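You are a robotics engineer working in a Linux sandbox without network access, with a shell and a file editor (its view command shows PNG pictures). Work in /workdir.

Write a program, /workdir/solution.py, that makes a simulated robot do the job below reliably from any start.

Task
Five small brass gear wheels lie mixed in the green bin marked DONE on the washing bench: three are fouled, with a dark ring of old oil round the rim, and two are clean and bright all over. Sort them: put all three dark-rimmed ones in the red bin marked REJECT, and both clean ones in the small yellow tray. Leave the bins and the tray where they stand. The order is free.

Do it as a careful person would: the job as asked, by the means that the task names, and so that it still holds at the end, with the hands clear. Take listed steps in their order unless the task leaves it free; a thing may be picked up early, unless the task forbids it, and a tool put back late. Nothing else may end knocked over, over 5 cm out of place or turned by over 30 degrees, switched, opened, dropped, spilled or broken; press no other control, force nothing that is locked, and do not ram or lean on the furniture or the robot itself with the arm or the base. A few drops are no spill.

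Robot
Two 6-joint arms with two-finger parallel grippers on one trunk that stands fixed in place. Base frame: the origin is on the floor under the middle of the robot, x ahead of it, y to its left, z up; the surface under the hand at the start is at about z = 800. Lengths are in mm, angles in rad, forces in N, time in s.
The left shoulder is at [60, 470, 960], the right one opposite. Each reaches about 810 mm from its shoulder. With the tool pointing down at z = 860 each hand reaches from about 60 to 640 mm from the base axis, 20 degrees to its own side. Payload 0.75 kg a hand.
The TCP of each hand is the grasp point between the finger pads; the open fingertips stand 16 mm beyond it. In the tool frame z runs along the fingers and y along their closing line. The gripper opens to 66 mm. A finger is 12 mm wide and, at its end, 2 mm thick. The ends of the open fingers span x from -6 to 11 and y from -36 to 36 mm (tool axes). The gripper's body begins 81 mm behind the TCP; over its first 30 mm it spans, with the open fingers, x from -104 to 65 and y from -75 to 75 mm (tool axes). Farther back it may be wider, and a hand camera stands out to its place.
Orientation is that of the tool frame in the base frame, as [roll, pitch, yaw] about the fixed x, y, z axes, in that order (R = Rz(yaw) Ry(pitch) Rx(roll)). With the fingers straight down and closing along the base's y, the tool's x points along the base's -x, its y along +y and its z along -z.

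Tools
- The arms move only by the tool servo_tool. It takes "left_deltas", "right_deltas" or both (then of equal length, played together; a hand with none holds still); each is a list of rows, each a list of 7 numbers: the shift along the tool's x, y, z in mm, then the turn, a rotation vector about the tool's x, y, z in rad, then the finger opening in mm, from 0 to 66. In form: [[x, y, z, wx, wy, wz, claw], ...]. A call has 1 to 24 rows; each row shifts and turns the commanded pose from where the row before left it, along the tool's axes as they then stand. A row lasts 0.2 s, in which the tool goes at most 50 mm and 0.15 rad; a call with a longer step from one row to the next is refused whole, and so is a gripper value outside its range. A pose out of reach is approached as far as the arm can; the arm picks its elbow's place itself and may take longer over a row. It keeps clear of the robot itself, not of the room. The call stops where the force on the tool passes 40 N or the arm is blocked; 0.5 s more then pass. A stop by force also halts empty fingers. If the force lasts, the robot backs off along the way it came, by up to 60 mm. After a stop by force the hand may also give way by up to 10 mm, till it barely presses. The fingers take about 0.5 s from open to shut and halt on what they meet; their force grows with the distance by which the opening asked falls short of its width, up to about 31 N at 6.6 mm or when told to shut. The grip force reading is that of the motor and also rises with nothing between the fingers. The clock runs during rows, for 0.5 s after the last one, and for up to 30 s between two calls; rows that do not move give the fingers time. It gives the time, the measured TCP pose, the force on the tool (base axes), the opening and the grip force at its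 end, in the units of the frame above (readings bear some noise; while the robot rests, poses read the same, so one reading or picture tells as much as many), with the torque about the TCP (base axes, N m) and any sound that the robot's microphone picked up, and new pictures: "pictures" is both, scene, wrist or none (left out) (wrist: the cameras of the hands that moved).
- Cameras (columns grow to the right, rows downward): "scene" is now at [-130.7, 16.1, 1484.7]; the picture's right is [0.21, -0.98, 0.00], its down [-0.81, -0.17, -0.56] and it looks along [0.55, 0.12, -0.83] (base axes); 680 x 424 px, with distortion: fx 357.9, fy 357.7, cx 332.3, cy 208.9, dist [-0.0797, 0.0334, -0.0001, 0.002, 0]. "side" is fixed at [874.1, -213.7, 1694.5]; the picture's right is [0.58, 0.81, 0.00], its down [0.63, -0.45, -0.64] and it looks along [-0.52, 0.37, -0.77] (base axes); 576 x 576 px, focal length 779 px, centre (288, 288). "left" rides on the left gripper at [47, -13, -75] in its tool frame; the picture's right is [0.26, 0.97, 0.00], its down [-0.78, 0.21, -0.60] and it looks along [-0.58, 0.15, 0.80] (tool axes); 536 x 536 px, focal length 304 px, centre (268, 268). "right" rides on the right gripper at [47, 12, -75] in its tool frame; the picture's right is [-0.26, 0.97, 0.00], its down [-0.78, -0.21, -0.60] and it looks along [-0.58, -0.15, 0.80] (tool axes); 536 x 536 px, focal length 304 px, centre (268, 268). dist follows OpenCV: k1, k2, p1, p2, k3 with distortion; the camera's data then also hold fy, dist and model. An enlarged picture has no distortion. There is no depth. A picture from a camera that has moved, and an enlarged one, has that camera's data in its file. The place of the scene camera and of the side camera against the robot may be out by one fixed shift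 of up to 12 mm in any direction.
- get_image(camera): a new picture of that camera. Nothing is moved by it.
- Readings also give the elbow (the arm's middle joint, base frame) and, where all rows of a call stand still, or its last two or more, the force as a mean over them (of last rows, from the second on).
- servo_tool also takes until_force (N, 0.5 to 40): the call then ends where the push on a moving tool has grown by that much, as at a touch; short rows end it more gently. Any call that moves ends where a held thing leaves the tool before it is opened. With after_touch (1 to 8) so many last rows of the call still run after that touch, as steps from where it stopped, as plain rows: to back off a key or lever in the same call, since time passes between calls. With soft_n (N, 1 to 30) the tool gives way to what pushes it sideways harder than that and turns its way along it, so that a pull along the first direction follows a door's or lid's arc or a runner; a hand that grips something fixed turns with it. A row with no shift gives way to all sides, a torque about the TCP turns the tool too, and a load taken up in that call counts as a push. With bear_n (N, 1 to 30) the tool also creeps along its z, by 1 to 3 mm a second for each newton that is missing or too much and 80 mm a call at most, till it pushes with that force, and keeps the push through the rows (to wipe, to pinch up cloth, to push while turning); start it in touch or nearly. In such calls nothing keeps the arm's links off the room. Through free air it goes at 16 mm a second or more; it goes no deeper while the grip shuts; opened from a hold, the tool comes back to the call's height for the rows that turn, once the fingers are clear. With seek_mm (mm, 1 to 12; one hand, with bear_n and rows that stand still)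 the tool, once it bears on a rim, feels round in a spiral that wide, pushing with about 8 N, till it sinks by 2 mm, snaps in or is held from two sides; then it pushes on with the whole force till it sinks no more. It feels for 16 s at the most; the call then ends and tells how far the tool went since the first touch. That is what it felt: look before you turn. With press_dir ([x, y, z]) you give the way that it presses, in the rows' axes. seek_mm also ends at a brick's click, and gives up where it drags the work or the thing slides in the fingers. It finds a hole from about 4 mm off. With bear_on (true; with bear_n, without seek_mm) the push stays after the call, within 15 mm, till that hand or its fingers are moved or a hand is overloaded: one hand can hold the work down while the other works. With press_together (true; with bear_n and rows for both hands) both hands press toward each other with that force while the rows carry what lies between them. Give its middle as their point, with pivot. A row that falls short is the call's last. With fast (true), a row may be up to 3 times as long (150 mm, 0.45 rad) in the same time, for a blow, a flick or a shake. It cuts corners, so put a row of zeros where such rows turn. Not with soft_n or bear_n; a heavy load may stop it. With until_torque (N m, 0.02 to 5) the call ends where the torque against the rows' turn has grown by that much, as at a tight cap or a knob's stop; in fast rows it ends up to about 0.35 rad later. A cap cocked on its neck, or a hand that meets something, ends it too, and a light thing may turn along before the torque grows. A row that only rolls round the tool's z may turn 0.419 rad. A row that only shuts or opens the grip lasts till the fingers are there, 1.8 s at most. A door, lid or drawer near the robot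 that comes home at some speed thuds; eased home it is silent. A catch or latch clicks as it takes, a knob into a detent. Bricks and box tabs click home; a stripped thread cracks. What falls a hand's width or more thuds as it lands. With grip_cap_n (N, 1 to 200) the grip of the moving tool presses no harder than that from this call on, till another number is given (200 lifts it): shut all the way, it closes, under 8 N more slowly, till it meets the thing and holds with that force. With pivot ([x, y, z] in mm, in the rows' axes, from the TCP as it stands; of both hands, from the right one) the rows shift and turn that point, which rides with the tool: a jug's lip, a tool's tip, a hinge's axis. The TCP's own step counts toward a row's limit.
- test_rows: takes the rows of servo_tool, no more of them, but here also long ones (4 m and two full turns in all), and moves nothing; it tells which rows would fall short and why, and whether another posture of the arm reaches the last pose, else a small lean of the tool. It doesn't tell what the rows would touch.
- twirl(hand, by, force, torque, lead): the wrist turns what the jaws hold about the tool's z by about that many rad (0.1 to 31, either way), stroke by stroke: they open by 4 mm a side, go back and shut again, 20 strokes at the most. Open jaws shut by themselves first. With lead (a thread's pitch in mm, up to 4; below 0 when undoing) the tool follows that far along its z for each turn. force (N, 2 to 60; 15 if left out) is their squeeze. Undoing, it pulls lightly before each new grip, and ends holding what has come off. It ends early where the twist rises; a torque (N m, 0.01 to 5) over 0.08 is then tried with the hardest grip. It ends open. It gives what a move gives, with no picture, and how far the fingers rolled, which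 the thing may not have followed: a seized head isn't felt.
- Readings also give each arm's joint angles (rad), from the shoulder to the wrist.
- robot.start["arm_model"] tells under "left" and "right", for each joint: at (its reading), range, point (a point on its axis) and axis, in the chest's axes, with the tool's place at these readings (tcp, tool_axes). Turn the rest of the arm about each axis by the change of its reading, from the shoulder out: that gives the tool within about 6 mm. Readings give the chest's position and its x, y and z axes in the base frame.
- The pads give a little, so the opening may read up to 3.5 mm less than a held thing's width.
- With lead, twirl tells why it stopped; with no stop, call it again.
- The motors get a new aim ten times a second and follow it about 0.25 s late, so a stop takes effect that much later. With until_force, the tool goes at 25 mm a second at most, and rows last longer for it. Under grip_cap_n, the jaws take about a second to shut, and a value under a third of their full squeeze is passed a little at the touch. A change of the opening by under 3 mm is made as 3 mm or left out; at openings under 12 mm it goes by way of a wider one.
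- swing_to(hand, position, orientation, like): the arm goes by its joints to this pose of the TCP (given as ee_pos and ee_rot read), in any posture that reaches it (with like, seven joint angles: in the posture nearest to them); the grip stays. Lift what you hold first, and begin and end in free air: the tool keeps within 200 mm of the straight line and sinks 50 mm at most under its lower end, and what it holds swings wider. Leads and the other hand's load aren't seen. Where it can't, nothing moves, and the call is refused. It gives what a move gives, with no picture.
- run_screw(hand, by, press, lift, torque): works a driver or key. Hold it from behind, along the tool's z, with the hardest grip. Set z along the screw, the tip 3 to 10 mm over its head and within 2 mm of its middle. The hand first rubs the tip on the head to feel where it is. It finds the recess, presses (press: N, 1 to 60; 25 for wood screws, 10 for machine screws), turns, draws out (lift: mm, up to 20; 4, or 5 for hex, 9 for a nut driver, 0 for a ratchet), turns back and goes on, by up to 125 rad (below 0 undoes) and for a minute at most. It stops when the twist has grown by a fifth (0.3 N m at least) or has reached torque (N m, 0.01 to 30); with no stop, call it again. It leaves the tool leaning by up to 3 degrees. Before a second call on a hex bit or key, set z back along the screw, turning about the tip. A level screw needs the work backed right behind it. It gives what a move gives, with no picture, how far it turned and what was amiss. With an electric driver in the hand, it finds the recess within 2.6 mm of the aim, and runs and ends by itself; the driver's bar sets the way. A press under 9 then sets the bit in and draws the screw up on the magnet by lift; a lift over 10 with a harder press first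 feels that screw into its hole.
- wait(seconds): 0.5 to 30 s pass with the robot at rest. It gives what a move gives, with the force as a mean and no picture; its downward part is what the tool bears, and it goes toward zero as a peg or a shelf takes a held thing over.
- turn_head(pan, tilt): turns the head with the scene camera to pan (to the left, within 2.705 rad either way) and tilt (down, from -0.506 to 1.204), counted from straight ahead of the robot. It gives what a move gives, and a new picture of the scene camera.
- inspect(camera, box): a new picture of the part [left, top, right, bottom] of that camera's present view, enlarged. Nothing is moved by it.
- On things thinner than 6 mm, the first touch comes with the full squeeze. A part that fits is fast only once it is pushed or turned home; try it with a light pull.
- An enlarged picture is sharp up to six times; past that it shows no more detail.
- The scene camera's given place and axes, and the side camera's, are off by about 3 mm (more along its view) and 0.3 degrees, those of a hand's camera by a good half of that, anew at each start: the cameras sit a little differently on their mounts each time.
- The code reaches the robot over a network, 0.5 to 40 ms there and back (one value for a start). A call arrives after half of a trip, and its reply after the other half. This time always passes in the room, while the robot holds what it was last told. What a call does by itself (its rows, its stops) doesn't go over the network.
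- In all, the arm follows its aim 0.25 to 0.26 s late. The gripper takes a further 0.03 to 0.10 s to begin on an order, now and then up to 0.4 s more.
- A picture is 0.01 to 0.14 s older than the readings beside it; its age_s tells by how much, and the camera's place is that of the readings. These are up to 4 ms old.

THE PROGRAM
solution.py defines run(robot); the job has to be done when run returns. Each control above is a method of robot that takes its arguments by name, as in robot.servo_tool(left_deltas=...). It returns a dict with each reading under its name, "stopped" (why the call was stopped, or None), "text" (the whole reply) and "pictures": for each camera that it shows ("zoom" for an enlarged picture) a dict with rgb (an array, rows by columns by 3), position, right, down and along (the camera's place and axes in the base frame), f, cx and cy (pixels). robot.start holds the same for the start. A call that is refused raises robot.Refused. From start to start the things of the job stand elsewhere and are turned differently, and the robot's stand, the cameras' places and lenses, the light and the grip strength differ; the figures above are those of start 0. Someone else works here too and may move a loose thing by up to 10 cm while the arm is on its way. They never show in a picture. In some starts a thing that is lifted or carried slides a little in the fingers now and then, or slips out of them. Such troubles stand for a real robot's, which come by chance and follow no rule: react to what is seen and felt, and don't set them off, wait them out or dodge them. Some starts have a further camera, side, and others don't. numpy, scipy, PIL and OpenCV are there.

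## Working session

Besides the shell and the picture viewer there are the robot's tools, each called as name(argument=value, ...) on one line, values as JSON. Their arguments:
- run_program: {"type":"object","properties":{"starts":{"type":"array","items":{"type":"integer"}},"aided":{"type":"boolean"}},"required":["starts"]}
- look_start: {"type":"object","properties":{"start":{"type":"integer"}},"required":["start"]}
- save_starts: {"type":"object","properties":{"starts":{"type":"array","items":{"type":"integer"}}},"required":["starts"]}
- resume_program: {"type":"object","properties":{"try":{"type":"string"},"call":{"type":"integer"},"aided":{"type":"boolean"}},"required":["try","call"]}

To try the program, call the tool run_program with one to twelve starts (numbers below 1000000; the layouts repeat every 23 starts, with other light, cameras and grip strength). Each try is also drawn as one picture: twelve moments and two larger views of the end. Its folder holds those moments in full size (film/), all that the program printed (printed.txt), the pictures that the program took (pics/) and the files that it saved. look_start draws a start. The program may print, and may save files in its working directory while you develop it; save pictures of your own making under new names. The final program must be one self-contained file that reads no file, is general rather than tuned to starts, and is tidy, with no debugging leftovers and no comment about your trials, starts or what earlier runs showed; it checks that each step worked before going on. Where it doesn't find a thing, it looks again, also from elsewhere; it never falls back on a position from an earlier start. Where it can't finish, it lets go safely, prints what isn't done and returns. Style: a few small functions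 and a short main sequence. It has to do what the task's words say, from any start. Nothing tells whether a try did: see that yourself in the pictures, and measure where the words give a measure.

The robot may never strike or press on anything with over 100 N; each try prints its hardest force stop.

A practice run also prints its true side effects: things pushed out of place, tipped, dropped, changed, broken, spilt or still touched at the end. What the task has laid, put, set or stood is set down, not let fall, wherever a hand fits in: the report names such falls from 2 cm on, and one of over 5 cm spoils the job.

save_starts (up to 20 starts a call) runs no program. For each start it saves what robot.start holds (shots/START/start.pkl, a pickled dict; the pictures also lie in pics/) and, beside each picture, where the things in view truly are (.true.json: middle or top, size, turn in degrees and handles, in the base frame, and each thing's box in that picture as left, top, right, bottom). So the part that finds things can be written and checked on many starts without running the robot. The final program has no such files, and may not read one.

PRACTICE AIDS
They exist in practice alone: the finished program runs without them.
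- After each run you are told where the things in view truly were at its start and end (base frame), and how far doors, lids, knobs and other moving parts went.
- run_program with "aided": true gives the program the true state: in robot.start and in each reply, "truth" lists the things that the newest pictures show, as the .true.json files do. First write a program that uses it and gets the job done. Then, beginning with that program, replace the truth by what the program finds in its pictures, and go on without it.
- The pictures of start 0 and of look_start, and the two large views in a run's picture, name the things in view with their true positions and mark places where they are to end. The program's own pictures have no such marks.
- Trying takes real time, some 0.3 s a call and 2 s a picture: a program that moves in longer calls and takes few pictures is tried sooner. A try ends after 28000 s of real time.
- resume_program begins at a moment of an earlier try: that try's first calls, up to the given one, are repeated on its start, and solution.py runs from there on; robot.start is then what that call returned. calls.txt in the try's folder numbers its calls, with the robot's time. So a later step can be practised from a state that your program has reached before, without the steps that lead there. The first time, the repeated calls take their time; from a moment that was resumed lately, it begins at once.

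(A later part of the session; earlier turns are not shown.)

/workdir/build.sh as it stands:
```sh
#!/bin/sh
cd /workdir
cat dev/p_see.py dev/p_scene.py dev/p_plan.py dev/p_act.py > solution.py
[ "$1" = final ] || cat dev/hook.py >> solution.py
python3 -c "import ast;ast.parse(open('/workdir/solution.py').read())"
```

View /workdir/pics/a.png

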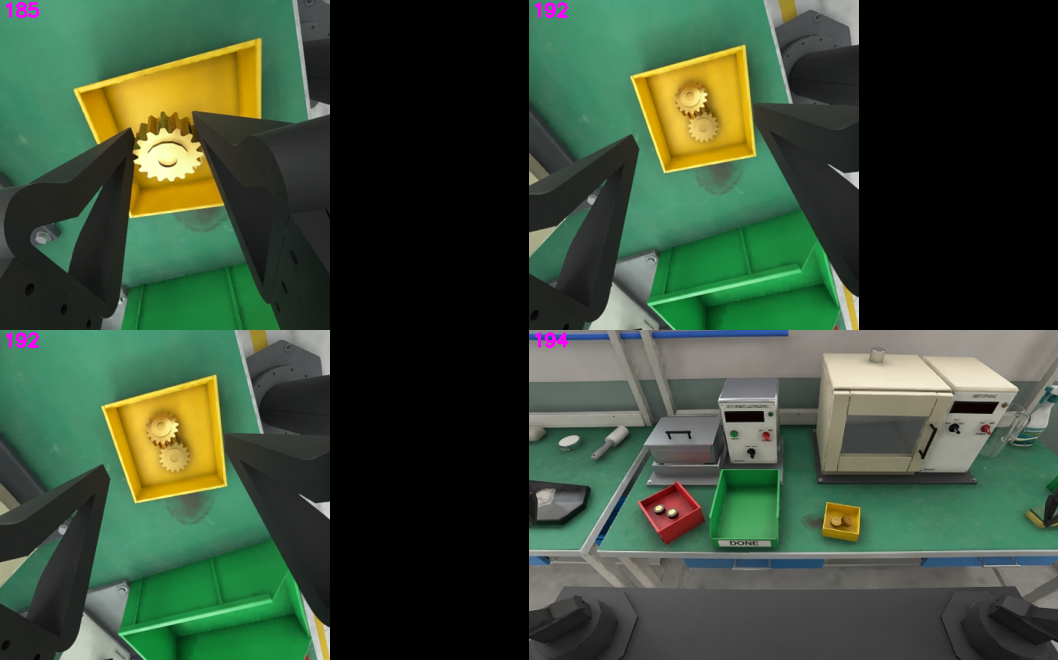

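```bash
cd /workdir && ./build.sh final && wc solution.py && diff solution.py dev/final_v4.py && echo same && sed -n 1,330p solution.py
```

```text
 1175  7404 56956 solution.py
same
"""Sorts five brass gears out of the green bin: fouled ones to the red bin, clean ones to the yellow tray."""
from contextlib import suppress
from dataclasses import dataclass
from itertools import permutations, product

import cv2
import numpy as np
from scipy.optimize import linear_sum_assignment
from scipy.spatial.transform import Rotation

BENCH_Z = 800.0
GEAR_RADIUS, HUB_RADIUS, GEAR_HEIGHT, TEETH = 17.5, 11.0, 16.0, 16
GEAR_TOP_Z = BENCH_Z + 19.0
HOME = {"fouled": "red", "clean": "yellow"}
COUNT = {"fouled": 3, "clean": 2}


class Trouble(Exception):
    """A step didn't work out."""


def apart(one, other):
    return np.linalg.norm(one.xy - other.xy)


def spin(angle):
    return np.array([[np.cos(angle), -np.sin(angle)], [np.sin(angle), np.cos(angle)]])


# ---------------------------------------------------------------- the things on the bench

@dataclass(eq=False)
class Gear:
    """From above, a gear shows a "ring" or "teeth", or is a mere "lump" if it doesn't lie flat.

    A fouled gear that lies upside down shows teeth like a clean one, but no hub.
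    """
    kind: str
    xy: np.ndarray
    shows: str = "lump"
    hub: bool = False
    top: float = GEAR_TOP_Z  # in the terms of the arm that saw it last
    close: int = 0  # seen from close by: that place counts until so many more tries have failed
    failures: int = 0
    slides: int = 0  # since the last try to grasp it


@dataclass(eq=False)
class Box:
    """An open bin or tray; its front wall, at the local -y end, may be lower than the others."""
    colour: str
    width: float
    length: float
    height: float
    front: float
    wall: float
    xy: np.ndarray = None
    yaw: float = 0.0
    hidden: bool = False  # not found by the scene camera but by a hand's, and only roughly

    def local(self, xy):
        return (xy - self.xy) @ spin(self.yaw)

    def world(self, xy):
        return xy @ spin(self.yaw).T + self.xy

    def holds(self, xy, margin=0.0):
        return np.all(np.abs(self.local(xy)) < np.array([self.width, self.length]) / 2 - margin, axis=-1)

    def way_in(self, xy, nearer):
        """The shift to a place in the box with room all round for a gear, up to that much `nearer` the robot."""
        limit = np.maximum(np.array([self.width, self.length]) / 2 - 60, 0)
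        return self.world(np.clip(self.local(xy - (nearer, 0)), -limit, limit)) - xy

    def slots(self):
        """Places for a gear, in the box's own axes, that leave room for the others."""
        if self.width == self.length:
            return np.array([spin(turn) @ (22, 0) for turn in np.radians(np.arange(0, 360, 15))])
        return np.array([(x, y) for x in range(-30, 31, 10) for y in (-50, 0, 50)])

    def corners(self):
        end, slope = self.length / 2, self.height - self.front
        side = [(end, 0), (end, self.height), (slope - end, self.height), (-end, self.front), (-end, 0)]
        return np.array([(s * self.width / 2, y, BENCH_Z + z) for s in (-1, 1) for y, z in side])

    def clearance(self, points):
        """How far each point stays beside or above the nearest wall."""
        x, y = np.moveaxis(self.local(points[..., :2]), -1, 0)
        z = points[..., 2] - BENCH_Z
        across, along = np.abs(x) - self.width / 2, np.abs(y) - self.length / 2
        side_top = np.minimum(self.height, self.front + np.maximum(y + self.length / 2, 0))
        end_top = np.where(y > 0, self.height, self.front)
        sides = np.maximum(np.maximum(np.abs(across) - self.wall, along), z - side_top)
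        ends = np.maximum(np.maximum(np.abs(along) - self.wall, across), z - end_top)
        return np.minimum(sides, ends)


# ---------------------------------------------------------------- seeing

def project(picture, points):
    """Pixel coordinates of points in the base frame; far outside the picture for those behind the camera."""
    offset = points - picture["position"]
    depth = np.maximum(offset @ picture["along"], 1e-3)
    x, y = (np.clip(offset @ picture[axis] / depth, -2, 2) for axis in ("right", "down"))
    k1, k2, p1, p2, k3 = picture.get("dist", np.zeros(5))
    r2 = np.minimum(x * x + y * y, 2.5)
    gain = 1 + r2 * (k1 + r2 * (k2 + r2 * k3))
    u = x * gain + 2 * p1 * x * y + p2 * (r2 + 2 * x * x)
    v = y * gain + p1 * (r2 + 2 * y * y) + 2 * p2 * x * y
    return np.stack([picture["cx"] + picture["f"] * u, picture["cy"] + picture.get("fy", picture["f"]) * v], -1)


def greenness(rgb):
    """Green over blue for green pixels, else 0: the green bin has more of it than the green bench."""
    red, green, blue = np.moveaxis(rgb, -1, 0)
    return np.where((green > 1.5 * red) & (green > 1.1 * blue) & (green > 0.12), green / (blue + 0.01), 0)


class TopView:
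    """A picture laid out on the level of the gear tops: columns run along x, rows along y."""

    def __init__(self, picture, centre, half_size, step, level=GEAR_TOP_Z):
        self.eye, self.step, self.level = np.asarray(picture["position"]), step, level
        self.origin = np.asarray(centre, float) - half_size
        columns, rows = (2 * np.broadcast_to(half_size, 2) / step).astype(int) + 1
        x, y = np.meshgrid(self.origin[0] + step * np.arange(columns), self.origin[1] + step * np.arange(rows))
        uv = (project(picture, np.stack([x, y, np.full_like(x, level)], -1)) - 0.5).astype(np.float32)
        source = cv2.GaussianBlur(picture["rgb"].astype(np.float32) / 255, (0, 0), 0.7)
        self.rgb = cv2.remap(source, uv[..., 0], uv[..., 1], cv2.INTER_LINEAR)
        self.hue, self.saturation, self.value = cv2.split(cv2.cvtColor(self.rgb, cv2.COLOR_RGB2HSV))
        greens = greenness(source[::4, ::4])
        self.bench_green = np.percentile(greens[greens > 0], 35) if greens.any() else 1.3

    def cells(self, points):
        """Where points above or below the level appear in this view."""
        scale = (self.level - self.eye[2]) / np.minimum(points[:, 2:] - self.eye[2], -10)
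        return (self.eye[:2] + (points[:, :2] - self.eye[:2]) * scale - self.origin) / self.step

    def colour_mask(self, colour):
        hue, saturation, lit = self.hue, self.saturation, self.value > 0.12
        if colour == "red":
            return lit & ((hue < 16) | (hue > 335)) & (saturation > 0.35)
        if colour == "yellow":
            return lit & (hue > 30) & (hue < 64) & (saturation > 0.45)
        return greenness(self.rgb) > 1.17 * min(self.bench_green, 1.55)


def fit_box(view, box, near=None):
    """Lays the box's outline over its colour: turned any way `near` a point, or else close to its known place.

    Returns (x, y, yaw), the part of the outline seen in that colour, and the part of what is seen that disagrees.
    Dark grey and unseen places count neither way, since the robot may be hiding the box there.
    """
    mask = view.colour_mask(box.colour)
    hidden = (view.value < 0.12) | ((view.saturation < 0.3) & (view.value < 0.45))
    neutral = (view.saturation < 0.3) | ((view.hue > 30) & (view.hue < 100))
    weight = np.select([mask, hidden, neutral], [1, 0, -0.15], -1).astype(np.float32)
    corners = box.corners()
    guess, hold = (np.r_[box.xy, box.yaw], (8, 8, 50000)) if near is None else (np.r_[near, 0], (0.05, 0.05, 0))

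    def outline(pose):
        points = np.c_[corners[:, :2] @ spin(pose[2]).T + pose[:2], corners[:, 2]]
        return cv2.convexHull((view.cells(points) * 16).astype(np.int32))

    def inside(pose):
        return cv2.fillConvexPoly(np.zeros(mask.shape, np.uint8), outline(pose), 1, shift=4)

    def score(pose):
        return float(np.vdot(weight, inside(pose))) * view.step ** 2 - (pose - guess) ** 2 @ hold

    def climb(pose):
        best, stride = score(pose), 12.0
        moves = np.array([(x, y, a / 90) for x in (-1, 0, 1) for y in (-1, 0, 1) for a in (-1, 0, 1)])
        while stride > 0.7:
            scores = [score(pose + stride * move) for move in moves]
            if max(scores) > best:
                pose, best = pose + stride * moves[np.argmax(scores)], max(scores)
            else:
                stride /= 2
        return pose

    seeds = [guess]
    if near is not None:
        shifts, turns = range(-50, 51, 25), np.radians(range(0, 90 if box.width == box.length else 360, 30))
        seeds = [max((guess + (x, y, turn) for x in shifts for y in shifts), key=score) for turn in turns]
    pose = max(map(climb, sorted(seeds, key=score)[-6:]), key=score)
    covered = inside(pose) > 0
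    around = cv2.dilate(covered.astype(np.uint8), np.ones((int(60 / view.step),) * 2)) > 0
    right = (mask & covered).sum()
    wrong = (covered & (weight == -1)).sum() + (mask & around & ~covered).sum()
    return pose, right / max(cv2.contourArea(outline(pose)) / 256, 1), wrong / max(right + wrong, 1)


def refit_box(picture, box):
    return fit_box(TopView(picture, box.xy, box.length + 40, 2.0), box)


def find_box(picture, box):
    """Searches the whole bench in one picture; returns what fit_box gives for the best patch of the box's colour."""
    view = TopView(picture, (460, 0), np.array([300, 760]), 4.0)
    mask = cv2.morphologyEx(view.colour_mask(box.colour).astype(np.uint8), cv2.MORPH_OPEN, np.ones((3, 3)))
    _, _, stats, centres = cv2.connectedComponentsWithStats(mask)
    fits = [(None, 0, 1)]
    for i in 1 + np.argsort(-stats[1:, cv2.CC_STAT_AREA])[:3]:
        if stats[i, cv2.CC_STAT_AREA] * view.step ** 2 > 0.2 * box.width * box.length:
            centre = view.origin + centres[i] * view.step
            fits.append(fit_box(TopView(picture, centre, box.length + 40, 2.0), box, centre))
    return max(fits, key=lambda fit: fit[1] - 2 * fit[2])


def ring_mean(view, image, inner, outer):
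    """The mean of an image over a ring round every point."""
    axis = view.step * np.arange(-int(outer / view.step) - 1, int(outer / view.step) + 2)
    radius = np.hypot(*np.meshgrid(axis, axis))
    ring = np.clip(np.minimum(radius - inner if inner else 9, outer - radius) / view.step + 0.5, 0, 1)
    return cv2.filter2D(image.astype(np.float32), -1, ring / ring.sum())


def sample_round(view, image, centres, radii, angles):
    """The image's values round the centres, by centre, radius, angle and channel."""
    points = centres[:, None, None] + np.multiply.outer(radii, np.c_[np.cos(angles), np.sin(angles)])
    cells = ((points - view.origin) / view.step).astype(np.float32).reshape(-1, len(angles), 2)
    return cv2.remap(image.astype(np.float32), cells, None, cv2.INTER_LINEAR).reshape(*points.shape[:3], -1)


def colours_round(view, centres, radii):
    """The colours at 96 angles round each centre, each a mean over the radii."""
    return sample_round(view, view.rgb, centres, radii, np.linspace(0, 2 * np.pi, 96, endpoint=False)).mean(1)


def has_teeth(view, xy):
    centres = xy + 0.75 * np.array([(x, y) for x in range(-5, 6) for y in range(-5, 6)])
    waves = np.fft.rfft(np.sqrt(colours_round(view, centres, (14.5, 15.5, 16.5, 17.5))), axis=1) / 96
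    power = (np.abs(waves) ** 2).sum(-1)
    others = power[:, TEETH + np.array([-5, -4, -3, -2, 2, 3, 4, 5])].mean(1)
    return np.max(power[:, TEETH] / (others + 1e-5)) > 5


def has_hub(view, xy):
    shade = np.log(view.rgb.sum(-1) + 0.1)
    detail = cv2.GaussianBlur(shade, (0, 0), 0.7 / view.step) - cv2.GaussianBlur(shade, (0, 0), 1.5 / view.step)
    column, row = np.round((xy - view.origin) / view.step).astype(int)
    return ring_mean(view, detail ** 2, 0, 7)[row, column] > 0.012 ** 2


def has_dark_ring(view, xy):
    hub, ring = (colours_round(view, xy[None], radii)[0] for radii in ((6, 7, 8), (13.5, 14.5, 15.5)))
    in_picture = ring.any(-1)
    return np.mean(in_picture & (hub[:, 0] > 1.25 * ring[:, 0] + 0.03)) > 0.85


def brassiness(view):
    """1 where the view has the colour of brass and is about the brightest thing nearby, 0 elsewhere."""
    red, green, blue = cv2.split(view.rgb)
    light = np.minimum(red, green)
    coloured = ((light - blue > 0.1 * view.value + 0.02) | (light > 0.8)) & (green > 0.5 * red)
    shine = light + np.maximum(light - blue, 0)
    disc = cv2.getStructuringElement(cv2.MORPH_ELLIPSE, (int(16 / view.step) | 1,) * 2)
    brightest = cv2.dilate(cv2.GaussianBlur(shine, (0, 0), 1.5 / view.step), disc)
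    return coloured * np.clip((shine / (brightest + 0.02) - 0.55) / 0.15, 0, 1)


def paleness(view):
    """How much paler a gear-sized disc is than the yellow round it: so brass shows in the yellow tray."""
    yellowish = (view.hue > 25) & (view.hue < 64) & (view.value > 0.12)
    inner, disc = (ring_mean(view, image, 0, 15) for image in (view.saturation * yellowish, yellowish))
    outer, ring = (ring_mean(view, image, 18, 23) for image in (view.saturation * yellowish, yellowish))
    return (outer / (ring + 0.01) - inner / (disc + 0.01)) * (disc > 0.9) * (ring > 0.4)


def mirror_and_dark(view):
    """Where the view is yellower than the green round it, as brass is even where it mirrors that; and where dark."""
    hue, saturation, value = view.hue, view.saturation, view.value
    floor_hue = min(np.percentile(np.r_[hue[(hue > 90) & (hue < 180) & (saturation > 0.3)], 140], 25), 140)
    return ((hue > 25) & (hue < floor_hue - 17) & (saturation > 0.25),
            (value < 0.08) | (value < 0.6) & (saturation < np.where((hue > 90) & (hue < 200), 0.25, 0.4)))


def mirroring(view):
    """How much more a gear-sized disc is yellowed than the green round it: so brass shows in a corner of the bin."""
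    mirror, dark = mirror_and_dark(view)
    metal = mirror & ~dark
    return (ring_mean(view, metal, 0, 16) - ring_mean(view, metal, 17, 22)) * (ring_mean(view, metal, 11, 14) > 0.85)


def find_lumps(view, gears):
    """Gear-sized patches beside the given gears that are dark or mirror the floor, with glints of brass."""
    hue, saturation, value = view.hue, view.saturation, view.value
    mirror, dark = mirror_and_dark(view)
    mask = cv2.morphologyEx((mirror | dark).astype(np.uint8), cv2.MORPH_CLOSE, np.ones((5, 5)))
    for gear in gears:
        top, foot = view.cells(np.array([(*gear.xy, view.level - depth) for depth in (0, GEAR_HEIGHT)])).astype(int)
        cv2.line(mask, top.tolist(), foot.tolist(), 0, int((2 * GEAR_RADIUS + 4) / view.step))
    mask = cv2.morphologyEx(mask, cv2.MORPH_OPEN, np.ones((9, 9)))
    floor = ring_mean(view, (saturation > 0.3) & ~mirror & ~dark, 30, 36)
    glints = ring_mean(view, (hue > 25) & (hue < 75) & (saturation > 0.35) & (value > 0.2), 0, 22)
    _, labels, stats, centres = cv2.connectedComponentsWithStats(mask)
    cut_off = {0, *labels[[0, -1]].flat, *labels[:, [0, -1]].flat}
    lumps = []
    for i, ((*_, width, height, area), centre) in enumerate(zip(stats * view.step, centres)):
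        cell = int(centre[1]), int(centre[0])
        if i not in cut_off and 350 < area * view.step < 1700 and 25 < max(width, height) < 62:
            if floor[cell] > 0.7 and glints[cell] > 0.005:
                kind = "fouled" if dark[labels == i].mean() > 0.12 else "clean"
                lumps.append(Gear(kind, view.origin + view.step * centre))
    return lumps


def gauge(view, brass, gear):
    """Moves the gear along the line of sight to where its brass has the true width, if that shows clearly.

    A hand truly lies some millimetres above or below where it is read, which misleads a slanting look.
    """
    inner, outer, true_radius = (11, 22, 16.4) if gear.shows == "teeth" else (7, 15, 11.2)
    sight = np.r_[gear.xy, view.level] - view.eye
    sideways = np.arctan2(sight[1], sight[0]) + np.add.outer((-np.pi / 2, np.pi / 2), np.linspace(-0.59, 0.59, 36))
    profile = sample_round(view, brass, gear.xy[None], np.linspace(inner, outer, 40), sideways.ravel()).mean((0, 2, 3))
    if profile[:3].mean() > 0.9 and profile[-3:].mean() < 0.1:
        place = view.eye + sight * true_radius / (inner + (outer - inner) * profile.mean())
        gear.xy, gear.top = place[:2], place[2]


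def find_gears(picture, centre, half_size, level=GEAR_TOP_Z):
    """A fouled gear is a brass hub in a dark ring; a clean one is brass right out to its teeth."""
    view = TopView(picture, centre, half_size + 25, 0.75, level)
    brass = brassiness(view)
    dark = (view.saturation < 0.45) & (brass < 0.5) & ((view.hue < 90) | (view.saturation < 0.25)) | (view.value < 0.1)
    hub = ring_mean(view, brass, 0, HUB_RADIUS) - ring_mean(view, brass, HUB_RADIUS, 15)
    face = ring_mean(view, brass, 0, 16) - ring_mean(view, brass, 17, 22)
    gears = []
```

```bash
cd /workdir && sed -n 330,760p solution.py
```

```text
    gears = []
    for kind, response, bright in (("fouled", hub * (ring_mean(view, dark, 13, 16) > 0.5), True),
                                   ("clean", face * (ring_mean(view, brass, 11.5, 14.5) > 0.75), True),
                                   ("clean", 6 * paleness(view), True), ("clean", mirroring(view), False)):
        shows, confirms = ("teeth", has_teeth) if kind == "clean" else ("ring", has_dark_ring)
        while response.max() > 0.55:
            row, column = np.unravel_index(response.argmax(), response.shape)
            xy = view.origin + view.step * np.array([column, row])
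            if all(np.linalg.norm(xy - gear.xy) > 25 for gear in gears) and confirms(view, xy):
                gears.append(Gear(kind, xy, shows, bright and has_hub(view, xy)))
            cv2.circle(response, (int(column), int(row)), int(12 / view.step), 0, -1)
    gears += find_lumps(view, gears)
    for gear in gears:
        if np.linalg.norm(view.eye - (*gear.xy, level)) < 160:
            gear.top, gear.close = level, 2
            if gear.shows != "lump":
                gauge(view, brass, gear)
    return gears


# ---------------------------------------------------------------- what is known of the scene

class Scene:
    """Where the boxes and the gears are, in the terms of the arms' own readings."""

    def __init__(self):
        self.boxes = {"green": Box("green", 200, 260, 90, 45, 4), "red": Box("red", 140, 200, 70, 35, 4),
                      "yellow": Box("yellow", 110, 110, 40, 40, 3)}
        self.gears, self.held = [], None
        self.offset, self.trust = np.zeros(2), 0.0  # from the scene camera's places to the arms'
        self.landmarks = []  # the gears as the scene camera last saw them
        self.back = 480.0  # cabinets stand behind the green bin: the gripper's body keeps before this x
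        self.mishaps = []  # the poses that were being tried when something went wrong

    def found_boxes(self):
        return [box for box in self.boxes.values() if box.xy is not None]

    def box_at(self, xy):
        return next((box for box in self.found_boxes() if box.holds(xy)), None)

    def floor_at(self, xy):
        return BENCH_Z + sum(box.wall * box.holds(xy) for box in self.found_boxes())

    def unsorted(self):
        return [gear for gear in self.gears if self.box_at(gear.xy) is not self.boxes[HOME[gear.kind]]]

    def complete(self):
        return len(self.found_boxes()) == len(self.boxes) and len(self.gears) == sum(COUNT.values())

    def put_box(self, box, pose):
        """Sets a box's place; the gears in it go along, and after a clear shift they have to be seen anew."""
        if box.xy is not None:
            period = np.pi / 2 if box.width == box.length else np.pi
            turn = (pose[2] - box.yaw + period / 2) % period - period / 2
            for gear in self.gears:
                if box.holds(gear.xy):
                    xy = pose[:2] + spin(turn) @ (gear.xy - box.xy)
                    gear.xy, gear.close = xy, gear.close if np.linalg.norm(xy - gear.xy) < 8 else 0
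        elif box.colour == "green":
            self.back = pose[0] + box.length / 2 - 14
        box.xy, box.yaw = pose[:2], pose[2]

    def align(self, seen, weight):
        """Keeps the offset at the weighted mean of how the hand cameras and the scene camera differ on the gears.

        Returns how far this look lies off that mean.
        """
        pairs = product(seen, self.landmarks)
        shifts = np.reshape([new.xy - old.xy for new, old in pairs if new.shows == old.shows != "lump"], (-1, 2))
        shifts = shifts[np.linalg.norm(shifts, axis=1) < (22 if self.trust else 36)]
        if not len(shifts):
            return np.zeros(2)
        agree = np.linalg.norm(shifts[:, None] - shifts, axis=-1) < 10
        shift = shifts[agree[np.argmax(agree.sum(1) - np.linalg.norm(shifts, axis=1) / 40)]].mean(0)
        self.trust += weight
        by = shift * weight / self.trust
        self.offset, self.back = self.offset + by, self.back + by[0]
        for thing in [*(box for box in self.found_boxes() if not box.hidden), *self.gears, *self.landmarks]:
            thing.xy = thing.xy + by
        return shift - by

    def note(self, seen, within=125.0, guess=False, in_passing=False):
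        """Takes each gear seen for a known one `within` that distance, or for one still missing, and returns these.

        A lump counts as a missing gear only as a `guess`, and no gear does if a known one like it is due nearby.
        An unsorted gear keeps a place seen from close by, unless a look from afar finds it well away from there.
        A sorted gear keeps its place if it is seen only `in_passing`.
        """
        def mismatch(new, old):
            far = 25 if old.xy is None else apart(new, old)
            if far > within:
                fits = False
            elif new.shows == "lump":
                fits, far = old.shows == "lump" and far < 40 and guess == (old.xy is None), far + 100
            else:
                fits = new.shows == old.shows or old.shows == "lump" and (new.shows, old.kind) != ("ring", "clean")
            return far ** 0.5 + (new.kind != old.kind) * (4 if new.hub else 1) if fits else 100

        kinds = [gear.kind for gear in [*self.gears, self.held] if gear]
        known = self.gears + [Gear(kind, None) for kind in COUNT for _ in range(COUNT[kind] - kinds.count(kind))]
        cost = np.reshape([[mismatch(new, old) for old in known] for new in seen], (len(seen), len(known)))
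        pairs = [(seen[i], known[j]) for i, j in zip(*linear_sum_assignment(cost)) if cost[i, j] < 100]
        due, unsorted = set(self.gears) - {old for _, old in pairs}, self.unsorted()
        pairs = [(new, old) for new, old in pairs if old in self.gears
                 or not any(gear.shows == new.shows and apart(new, gear) < 70 for gear in due)]
        for new, old in pairs:
            if old in unsorted:
                keep = old.close and not new.close and apart(new, old) < 40
            else:
                keep = old in self.gears and in_passing and apart(new, old) < 60
            old.shows = new.shows
            if not keep:
                old.xy, old.top, old.close = new.xy, new.top, new.close
        self.gears = [gear for gear in known if gear.xy is not None]
        return [old for _, old in pairs]

    def guess(self, seen):
        """Takes the lump that was seen most often, and tried least, for a missing gear."""
        def near(places, lump):
            return sum(np.linalg.norm(place[:2] - lump.xy) < 32 for place in places)

        def doubt(lump):
            at_home = self.box_at(lump.xy) is self.boxes[HOME[lump.kind]]
            return 1.5 * near(self.mishaps, lump) + 2 * at_home - near([other.xy for other in seen], lump)

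        lumps = [lump for lump in seen if lump.shows == "lump" and not near([gear.xy for gear in self.gears], lump)]
        self.note(sorted(lumps, key=doubt)[:1], guess=True)

    def clearance(self, points, but=None):
        """How far each point stays from the walls and the gears; a gear may be passed more closely than a wall."""
        room = np.full(points.shape[:-1], 50.0)
        for box in self.found_boxes():
            near = box.holds(points[..., :2], -40) & (points[..., 2] < BENCH_Z + box.height + 20)
            room[near] = np.minimum(room[near], box.clearance(points[near]))
        low = points[..., 2] < GEAR_TOP_Z + 15
        for gear in self.gears:
            if gear is not but:
                beside = np.linalg.norm(points[low][:, :2] - gear.xy, axis=-1) - GEAR_RADIUS
                room[low] = np.minimum(room[low], 3 + np.maximum(beside, points[low][:, 2] - GEAR_TOP_Z))
        return room


# ---------------------------------------------------------------- the shape and the reach of an arm
# A pose is [x, y, z, lean toward +x, lean toward +y, turn about the vertical] of the point between the fingertips.
# Above AIM_Z, its x and y tell where the tool points at that height: so the hand comes and goes along its own axis.

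SHOULDER = {"left": np.array([60.0, 470.0, 960.0]), "right": np.array([60.0, -470.0, 960.0])}
LINK, WRIST_TO_TIPS, TCP_TO_TIPS = 303.0, 210.0, 10.0
MAX_STRETCH, AIM_Z = 590.0, GEAR_TOP_Z + 7
GRASP_OPENING, RELEASE_OPENING, SHUT_OPENING = 51.0, 42.0, 6.0


def tool_axes(pose):
    lean_x, lean_y, turn = np.reshape(pose, (-1, 6))[:, 3:].T
    leaned, turned = map(Rotation.from_rotvec, (np.c_[lean_y, -lean_x, 0 * turn], np.outer(turn, (0, 0, 1))))
    return ((leaned * turned).as_matrix() * (-1, 1, -1)).reshape(*np.shape(pose)[:-1], 3, 3)


def tips(pose):
    z = tool_axes(pose)[..., 2]
    return pose[..., :3] + np.maximum(pose[..., 2:3] - AIM_Z, 0) * z / z[..., 2:] * (1, 1, 0)


def block(near, far):
    """Points along the edges of a block between two rectangles (x from, x to, y from, y to, z) in the tool frame."""
    near, far = (np.take(rectangle, [(0, 2, 4), (1, 2, 4), (1, 3, 4), (0, 3, 4)]) - (0, 0, TCP_TO_TIPS)
                 for rectangle in (near, far))
    edges = [*zip(near, np.roll(near, 1, 0)), *zip(near, far)]
    return np.vstack([np.linspace(a, b, int(np.linalg.norm(a - b) / 12) + 2) for a, b in edges])


def fingers(opening):
    half = opening / 2
    tip, middle, root = (-6, 6, half, half + 2, 16), (-28, 28, half, half + 28, -50), (-22, 22, half, half + 28, -79)
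    finger = np.vstack([block(tip, middle), block(middle, root)])
    return np.vstack([finger, finger * (1, -1, 1)])


BODY_PARTS = (((-21, 21, -76, 76), -79, -110), ((41, 65, -22, 22), -75, -97),
              ((-115, -62, -22, 22), -88, -137), ((-42, 35, -35, 35), -100, -230))
BODY = np.vstack([block((*rectangle, near), (*rectangle, far)) for rectangle, near, far in BODY_PARTS])
BODY_TRACK = np.vstack([block((*rectangle, near), (*rectangle, -160)) for rectangle, near, _ in BODY_PARTS[:3]])


def placed(points, pose):
    return points @ np.swapaxes(tool_axes(pose), -1, -2) + tips(pose)[..., None, :]


def posture(hand, pose):
    """How far the wrist is from the shoulder, how far it is bent and how far it is rolled."""
    x, y, z = np.moveaxis(tool_axes(pose), -1, 0)
    wrist = tips(pose) - WRIST_TO_TIPS * z - SHOULDER[hand]
    stretch, bearing = np.linalg.norm(wrist, axis=-1), np.arctan2(wrist[..., 1], wrist[..., 0])
    slope = np.arcsin(wrist[..., 2] / stretch) - np.arccos(np.minimum(stretch / (2 * LINK), 1))
    forearm = np.stack([np.cos(slope) * np.cos(bearing), np.cos(slope) * np.sin(bearing), np.sin(slope)], -1)
    hinge = np.cross(forearm, z)
    return stretch, np.arccos((forearm * z).sum(-1)), np.arctan2((hinge * x).sum(-1), (hinge * y).sum(-1))


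def bearing(hand, xy):
    return np.arctan2(xy[..., 1] - SHOULDER[hand][1], xy[..., 0] - SHOULDER[hand][0])


def eased(hand, pose, back, reach):
    """The pose, leaned outward as far as the reach needs and, above the boxes, kept away from the cabinets."""
    pose, height = pose.copy(), max(pose[2] - AIM_Z, 0)
    most, way = reach - np.interp(height, (30, 130), (0, 25)), bearing(hand, pose[:2])
    pose[5] = np.clip(pose[5], way - 2.8, way + 2.8)
    for _ in range(5):
        pose[3:5] += spin(way)[:, 0] * max(posture(hand, pose)[0] - most, 0) / (WRIST_TO_TIPS + height)
    pose[0] -= max(placed(BODY, pose)[:, 0].max() - back, 0) * np.clip((pose[2] - 870) / 50, 0, 1)
    return pose


# ---------------------------------------------------------------- choosing the moves

TOO_TIGHT, HOPELESS = 110.0, 300.0  # costs: about 2 and 10 mm less room than the hand needs


def tightness(room):
    return (np.maximum(18 - room, 0) / 4) ** 2 + 20 * np.maximum(2 - room, 0)


def room_for_hand(scene, poses, gear, opening=GRASP_OPENING):
    """How far the hand stays from the walls and from the gears other than `gear`."""
    parts = np.vstack([fingers(opening), BODY_TRACK])
    sway = np.maximum(-60 - parts[:, 2], 0).clip(max=25) / 6  # the body lies farther from where it is read
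    return (scene.clearance(placed(parts, poses), gear) - sway).min(-1)


def poor_view(scene, poses, gear):
    """The cost of the hand camera seeing the gear at too much of a slant, or behind a wall, on the way down."""
    sight = tool_axes(poses) @ (47, 0, -120)
    slant = np.arctan2(np.linalg.norm(sight[:, :2], axis=1), sight[:, 2])
    line = np.c_[poses[:, :2], np.full(len(poses), GEAR_TOP_Z)] + np.multiply.outer(np.linspace(0.1, 0.9, 12), sight)
    return (np.maximum(slant - 0.88, 0) / 0.04) ** 2 + 5 * np.maximum(10 - scene.clearance(line, gear).min(0), 0)


def best_pose(scene, hand, spots, gear=None, like=None, extra=lambda poses: 0, on_top=False):
    """The cost and the pose of the best way to have the fingers round `gear` or on top of it, or to set a gear down.

    It tries many poses at the spots, then ever finer changes of the best. `like` is a pose to stay close to.
    """
    opening, height, most_lift, most_roll, easy_roll = (
        (SHUT_OPENING, 6 + GEAR_HEIGHT, 3, 0.5, 0.3) if on_top else
        (GRASP_OPENING, 8, 3, 0.11, 0.08) if gear else (RELEASE_OPENING, 8, 12, 0.2, 0.08))
    wander = 2.5 if len(spots) > 1 and not gear else 0
    limits = np.array([np.inf, np.inf, most_lift, 0.65, most_roll, 2.7])

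    def rate(trials):
        x, y, lift, pitch, roll, turn = trials.T
        turn = turn + bearing(hand, trials)
        z = scene.floor_at(trials[:, :2]) + height + np.abs(lift) + 5 * np.abs(pitch) + opening / 2 * np.abs(roll)
        lean = (pitch + 1j * roll) * np.exp(1j * turn)
        poses = np.c_[x, y, z, lean.real, lean.imag, turn]
        stretch, bend, twist = posture(hand, poses)
        reached = (stretch < MAX_STRETCH - 2) & (bend > 0.45) & (bend < 1.95) & (np.abs(twist) < 2.75)
        pads = placed(np.outer((-1, 1), (0, opening / 2, 0)), poses)[..., :2]
        astride = np.any([box.holds(pads).sum(-1) == 1 for box in scene.found_boxes()], axis=0)
        usable = np.flatnonzero(reached & ~astride)[:1200]
        cost = (pitch / np.where(pitch > 0, 0.35, 0.2)) ** 2 + (roll / easy_roll) ** 2 + (4 * lift / most_lift) ** 2
        cost += (np.maximum(stretch - 550, 0) / 17) ** 2 + 0.1 * twist ** 2
        unlike = [(((poses - mishap) / (25, 25, 50, 0.4, 0.4, 0.4)) ** 2).sum(-1) for mishap in scene.mishaps]
        cost += 12 * np.tanh(sum(np.exp(-distance) for distance in unlike) / 3)
        if like is not None:
            cost += np.abs(turn - like[5])
        trials, poses, cost = trials[usable], poses[usable], cost[usable]
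        cost += tightness(room_for_hand(scene, poses, gear, opening)) + extra(poses)
        cost += tightness(scene.back + 10 - placed(BODY, poses)[..., 0].max(-1))
        if gear:
            cost += poor_view(scene, poses, gear)
        else:
            cost += tightness(scene.clearance(poses[:, :3] * (1, 1, 0)) - GEAR_RADIUS)
        best = np.argsort(cost)[:25]
        return trials[best], poses[best], cost[best]

    random = np.random.default_rng(0)
    trials = np.c_[random.choice(spots, 12000), random.uniform(-1, 1, (12000, 4)) * limits[2:]]
    for scale in (1.0, 0.8, 0.6, 0.4, 0.25, 0):
        trials, poses, cost = rate(trials)
        if not len(trials):
            return np.inf, None
        changes = random.normal(size=(12, *trials.shape)) * scale * (wander, wander, most_lift / 3, 0.08, 0.04, 0.15)
        trials = np.clip(np.vstack([trials, *(trials + changes)]), -limits, limits)
    return cost[0], poses[0]


def tool_lean(pose):
    return tool_axes(pose)[..., 2, :2]


def best_release(scene, hand, spots, grasp, like):
    """As best_pose; the gear should come down about as level as it was taken."""
    return best_pose(scene, hand, spots, None, like,
                     lambda poses: (np.linalg.norm(tool_lean(poses) - tool_lean(grasp), axis=-1) / 0.3) ** 3)


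def best_touch(scene, hand, gear, shift, like=None):
    """As best_pose, on top of the gear; the hand needs reach and room at the end of the slide as well."""
    def at_the_end(poses):
        ends = poses + np.r_[1.4 * shift, 0, 0, 0, 0]
        overreach = np.maximum(posture(hand, ends)[0] - 565, 0)
        return (overreach / 6) ** 2 + tightness(room_for_hand(scene, ends, gear, SHUT_OPENING))

    return best_pose(scene, hand, [gear.xy], gear, like, at_the_end, on_top=True)


def choose_slide(scene, hand, gear):
    """How much nearer the robot to bring the gear in a slide away from the walls, or None for no slide.

    A slide has to ease the grasp, unless a try has just failed.
    """
    def grasp(either, shift):
        return best_pose(scene, either, [gear.xy + shift], gear)[0] + 10 * (either != hand)

    box = scene.box_at(gear.xy)
    if not box or gear.slides > 1:
        return None
    costs = {None: grasp(hand, 0) + (10 if gear.failures and not gear.slides else -4)}
    for nearer in (0, 50):
        shift = box.way_in(gear.xy, nearer)
        if np.linalg.norm(shift) > 10:
            costs[nearer] = min(grasp(either, shift) for either in SHOULDER) + 0.3 * nearer
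    return min(costs, key=costs.get)


def relay_spot(scene, gear):
    """The cost and the place of the best spot for the gear, in the green bin or by it, that both hands can reach."""
    def farness(points):
        distances = np.array([np.linalg.norm(points[..., :2] - at[:2], axis=-1) for at in SHOULDER.values()])
        return ((np.maximum(distances - 590, 0) / 30) ** 2).sum(0)

    def exposure(points):
        """A gear that slips near the bench's front edge may go over it."""
        return (np.maximum(scene.back - 150 - points[..., 0], 0) / 30) ** 2 * ~green.holds(points[..., :2])

    green, red, yellow = scene.boxes.values()
    spots = np.array([(x, y) for x in np.arange(scene.back - 212, scene.back - 70, 12) for y in range(-156, 157, 12)])
    free = scene.clearance(np.c_[spots, np.zeros(len(spots))], gear) > GEAR_RADIUS + 12
    spots = spots[free & (farness(spots) < 12) & ~red.holds(spots) & ~yellow.holds(spots)]
    options = [(np.inf, None)]
    for hand, some in product(SHOULDER, filter(len, (spots[green.holds(spots)], spots[~green.holds(spots)]))):
        _, pose = best_pose(scene, hand, some, gear, extra=lambda poses: farness(poses) + exposure(poses))
        if pose is not None:
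            cost = sum(best_pose(scene, either, [pose[:2]], gear)[0] for either in SHOULDER)
            options.append((cost + exposure(pose), pose[:2]))
    return min(options, key=lambda option: option[0])


def next_move(scene):
    """The easiest move as (hand, gear, box, spots in the box's axes).

    A gear goes to its box or, where one hand can't do that well, to a spot from which the other hand takes it on.
    """
    gears, green = scene.unsorted(), scene.boxes["green"]
    homes = {gear.kind: scene.boxes[HOME[gear.kind]] for gear in gears}
    grasp = {(hand, gear): best_pose(scene, hand, [gear.xy], gear)[0] for hand, gear in product(SHOULDER, gears)}
    release = {(hand, kind): best_pose(scene, hand, homes[kind].world(homes[kind].slots()))[0]
               for hand, kind in product(SHOULDER, homes)}
    moves = [(cost + release[hand, gear.kind], hand, gear, homes[gear.kind], homes[gear.kind].slots())
             for (hand, gear), cost in grasp.items()]
    for gear in gears if min(move[0] for move in moves) > 15 else []:
        detour, spot = relay_spot(scene, gear)
        moves += [(grasp[hand, gear] + detour + 8 + release[other, gear.kind], hand, gear, green, green.local([spot]))
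                  for hand, other in permutations(SHOULDER) if spot is not None]
    return min(moves, key=lambda move: move[0] + 10 * move[2].failures)[1:]


# ---------------------------------------------------------------- moving an arm

CARRY_Z, LOOK_Z = BENCH_Z + 158, BENCH_Z + 58
PARK = {"left": np.array([230.0, 600, 1050, 0, 0, 0]), "right": np.array([230.0, -600, 1050, 0, 0, 0])}


def at(pose, xy=None, z=None):
    return np.r_[pose[:2] if xy is None else xy, pose[2] if z is None else z, pose[3:]]


def raised(pose, by):
    """The pose with the fingertips straight above where they were."""
    lifted = at(pose, z=pose[2] + by)
    return at(lifted, pose[:2] + (tips(pose) - tips(lifted))[:2])


def steps_along(path):
    """The shift and the turn of the TCP from each pose to the next, in the tool's axes."""
    axes = tool_axes(np.array(path))
    shifts = np.einsum("nji,nj->ni", axes[:-1], np.diff(tips(np.array(path)) - TCP_TO_TIPS * axes[..., 2], axis=0))
    return np.c_[shifts, Rotation.from_matrix(np.swapaxes(axes[:-1], 1, 2) @ axes[1:]).as_rotvec()]


class Arm:
    """Keeps track of the commanded pose (aim), since the rows count from it."""

    def __init__(self, robot, hand, scene):
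        self.robot, self.hand, self.scene = robot, hand, scene
        self.reading, self.opening = robot.start, GRASP_OPENING
        self.aim = self.pose()

    def pose(self):
        axes = Rotation.from_euler("xyz", self.reading[f"{self.hand}_ee_rot"]).as_matrix()
        lean = axes[:2, 2] / np.sinc(np.arccos(np.clip(-axes[2, 2], -1, 1)) / np.pi)
        pose = np.r_[self.reading[f"{self.hand}_ee_pos"] + TCP_TO_TIPS * axes[:, 2], lean, 0]
        pose[:3] += pose[:3] - tips(pose)
        upright, way = tool_axes(pose).T @ axes, bearing(self.hand, pose)
        pose[5] = way + (np.arctan2(upright[0, 1], upright[0, 0]) - way + np.pi) % (2 * np.pi) - np.pi
        return pose

    def is_high(self):
        return self.pose()[2] > LOOK_Z + 40

    def width(self):
        return self.reading[f"{self.hand}_gripper_width"]

    def play(self, path, **options):
        """Takes the aim through the poses of the path and tells whether it got to the end."""
        for first in range(0, len(path), 24):
            poses = path[first:first + 24]
            rows = [[*map(float, step), float(self.opening)] for step in steps_along([self.aim, *poses])]
            try:
                self.reading = self.robot.servo_tool(**{f"{self.hand}_deltas": rows}, pictures="none", **options)
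            except self.robot.Refused as refusal:
                raise Trouble(f"a move of the {self.hand} hand was refused") from refusal
            self.aim = self.pose() if self.reading["stopped"] else poses[-1]
            if self.scene.held and self.width() < 10:
                self.scene.held = None
                raise Trouble(f"the gear slipped out of the {self.hand} hand")
            if self.reading["stopped"]:
                return False
        return True
```

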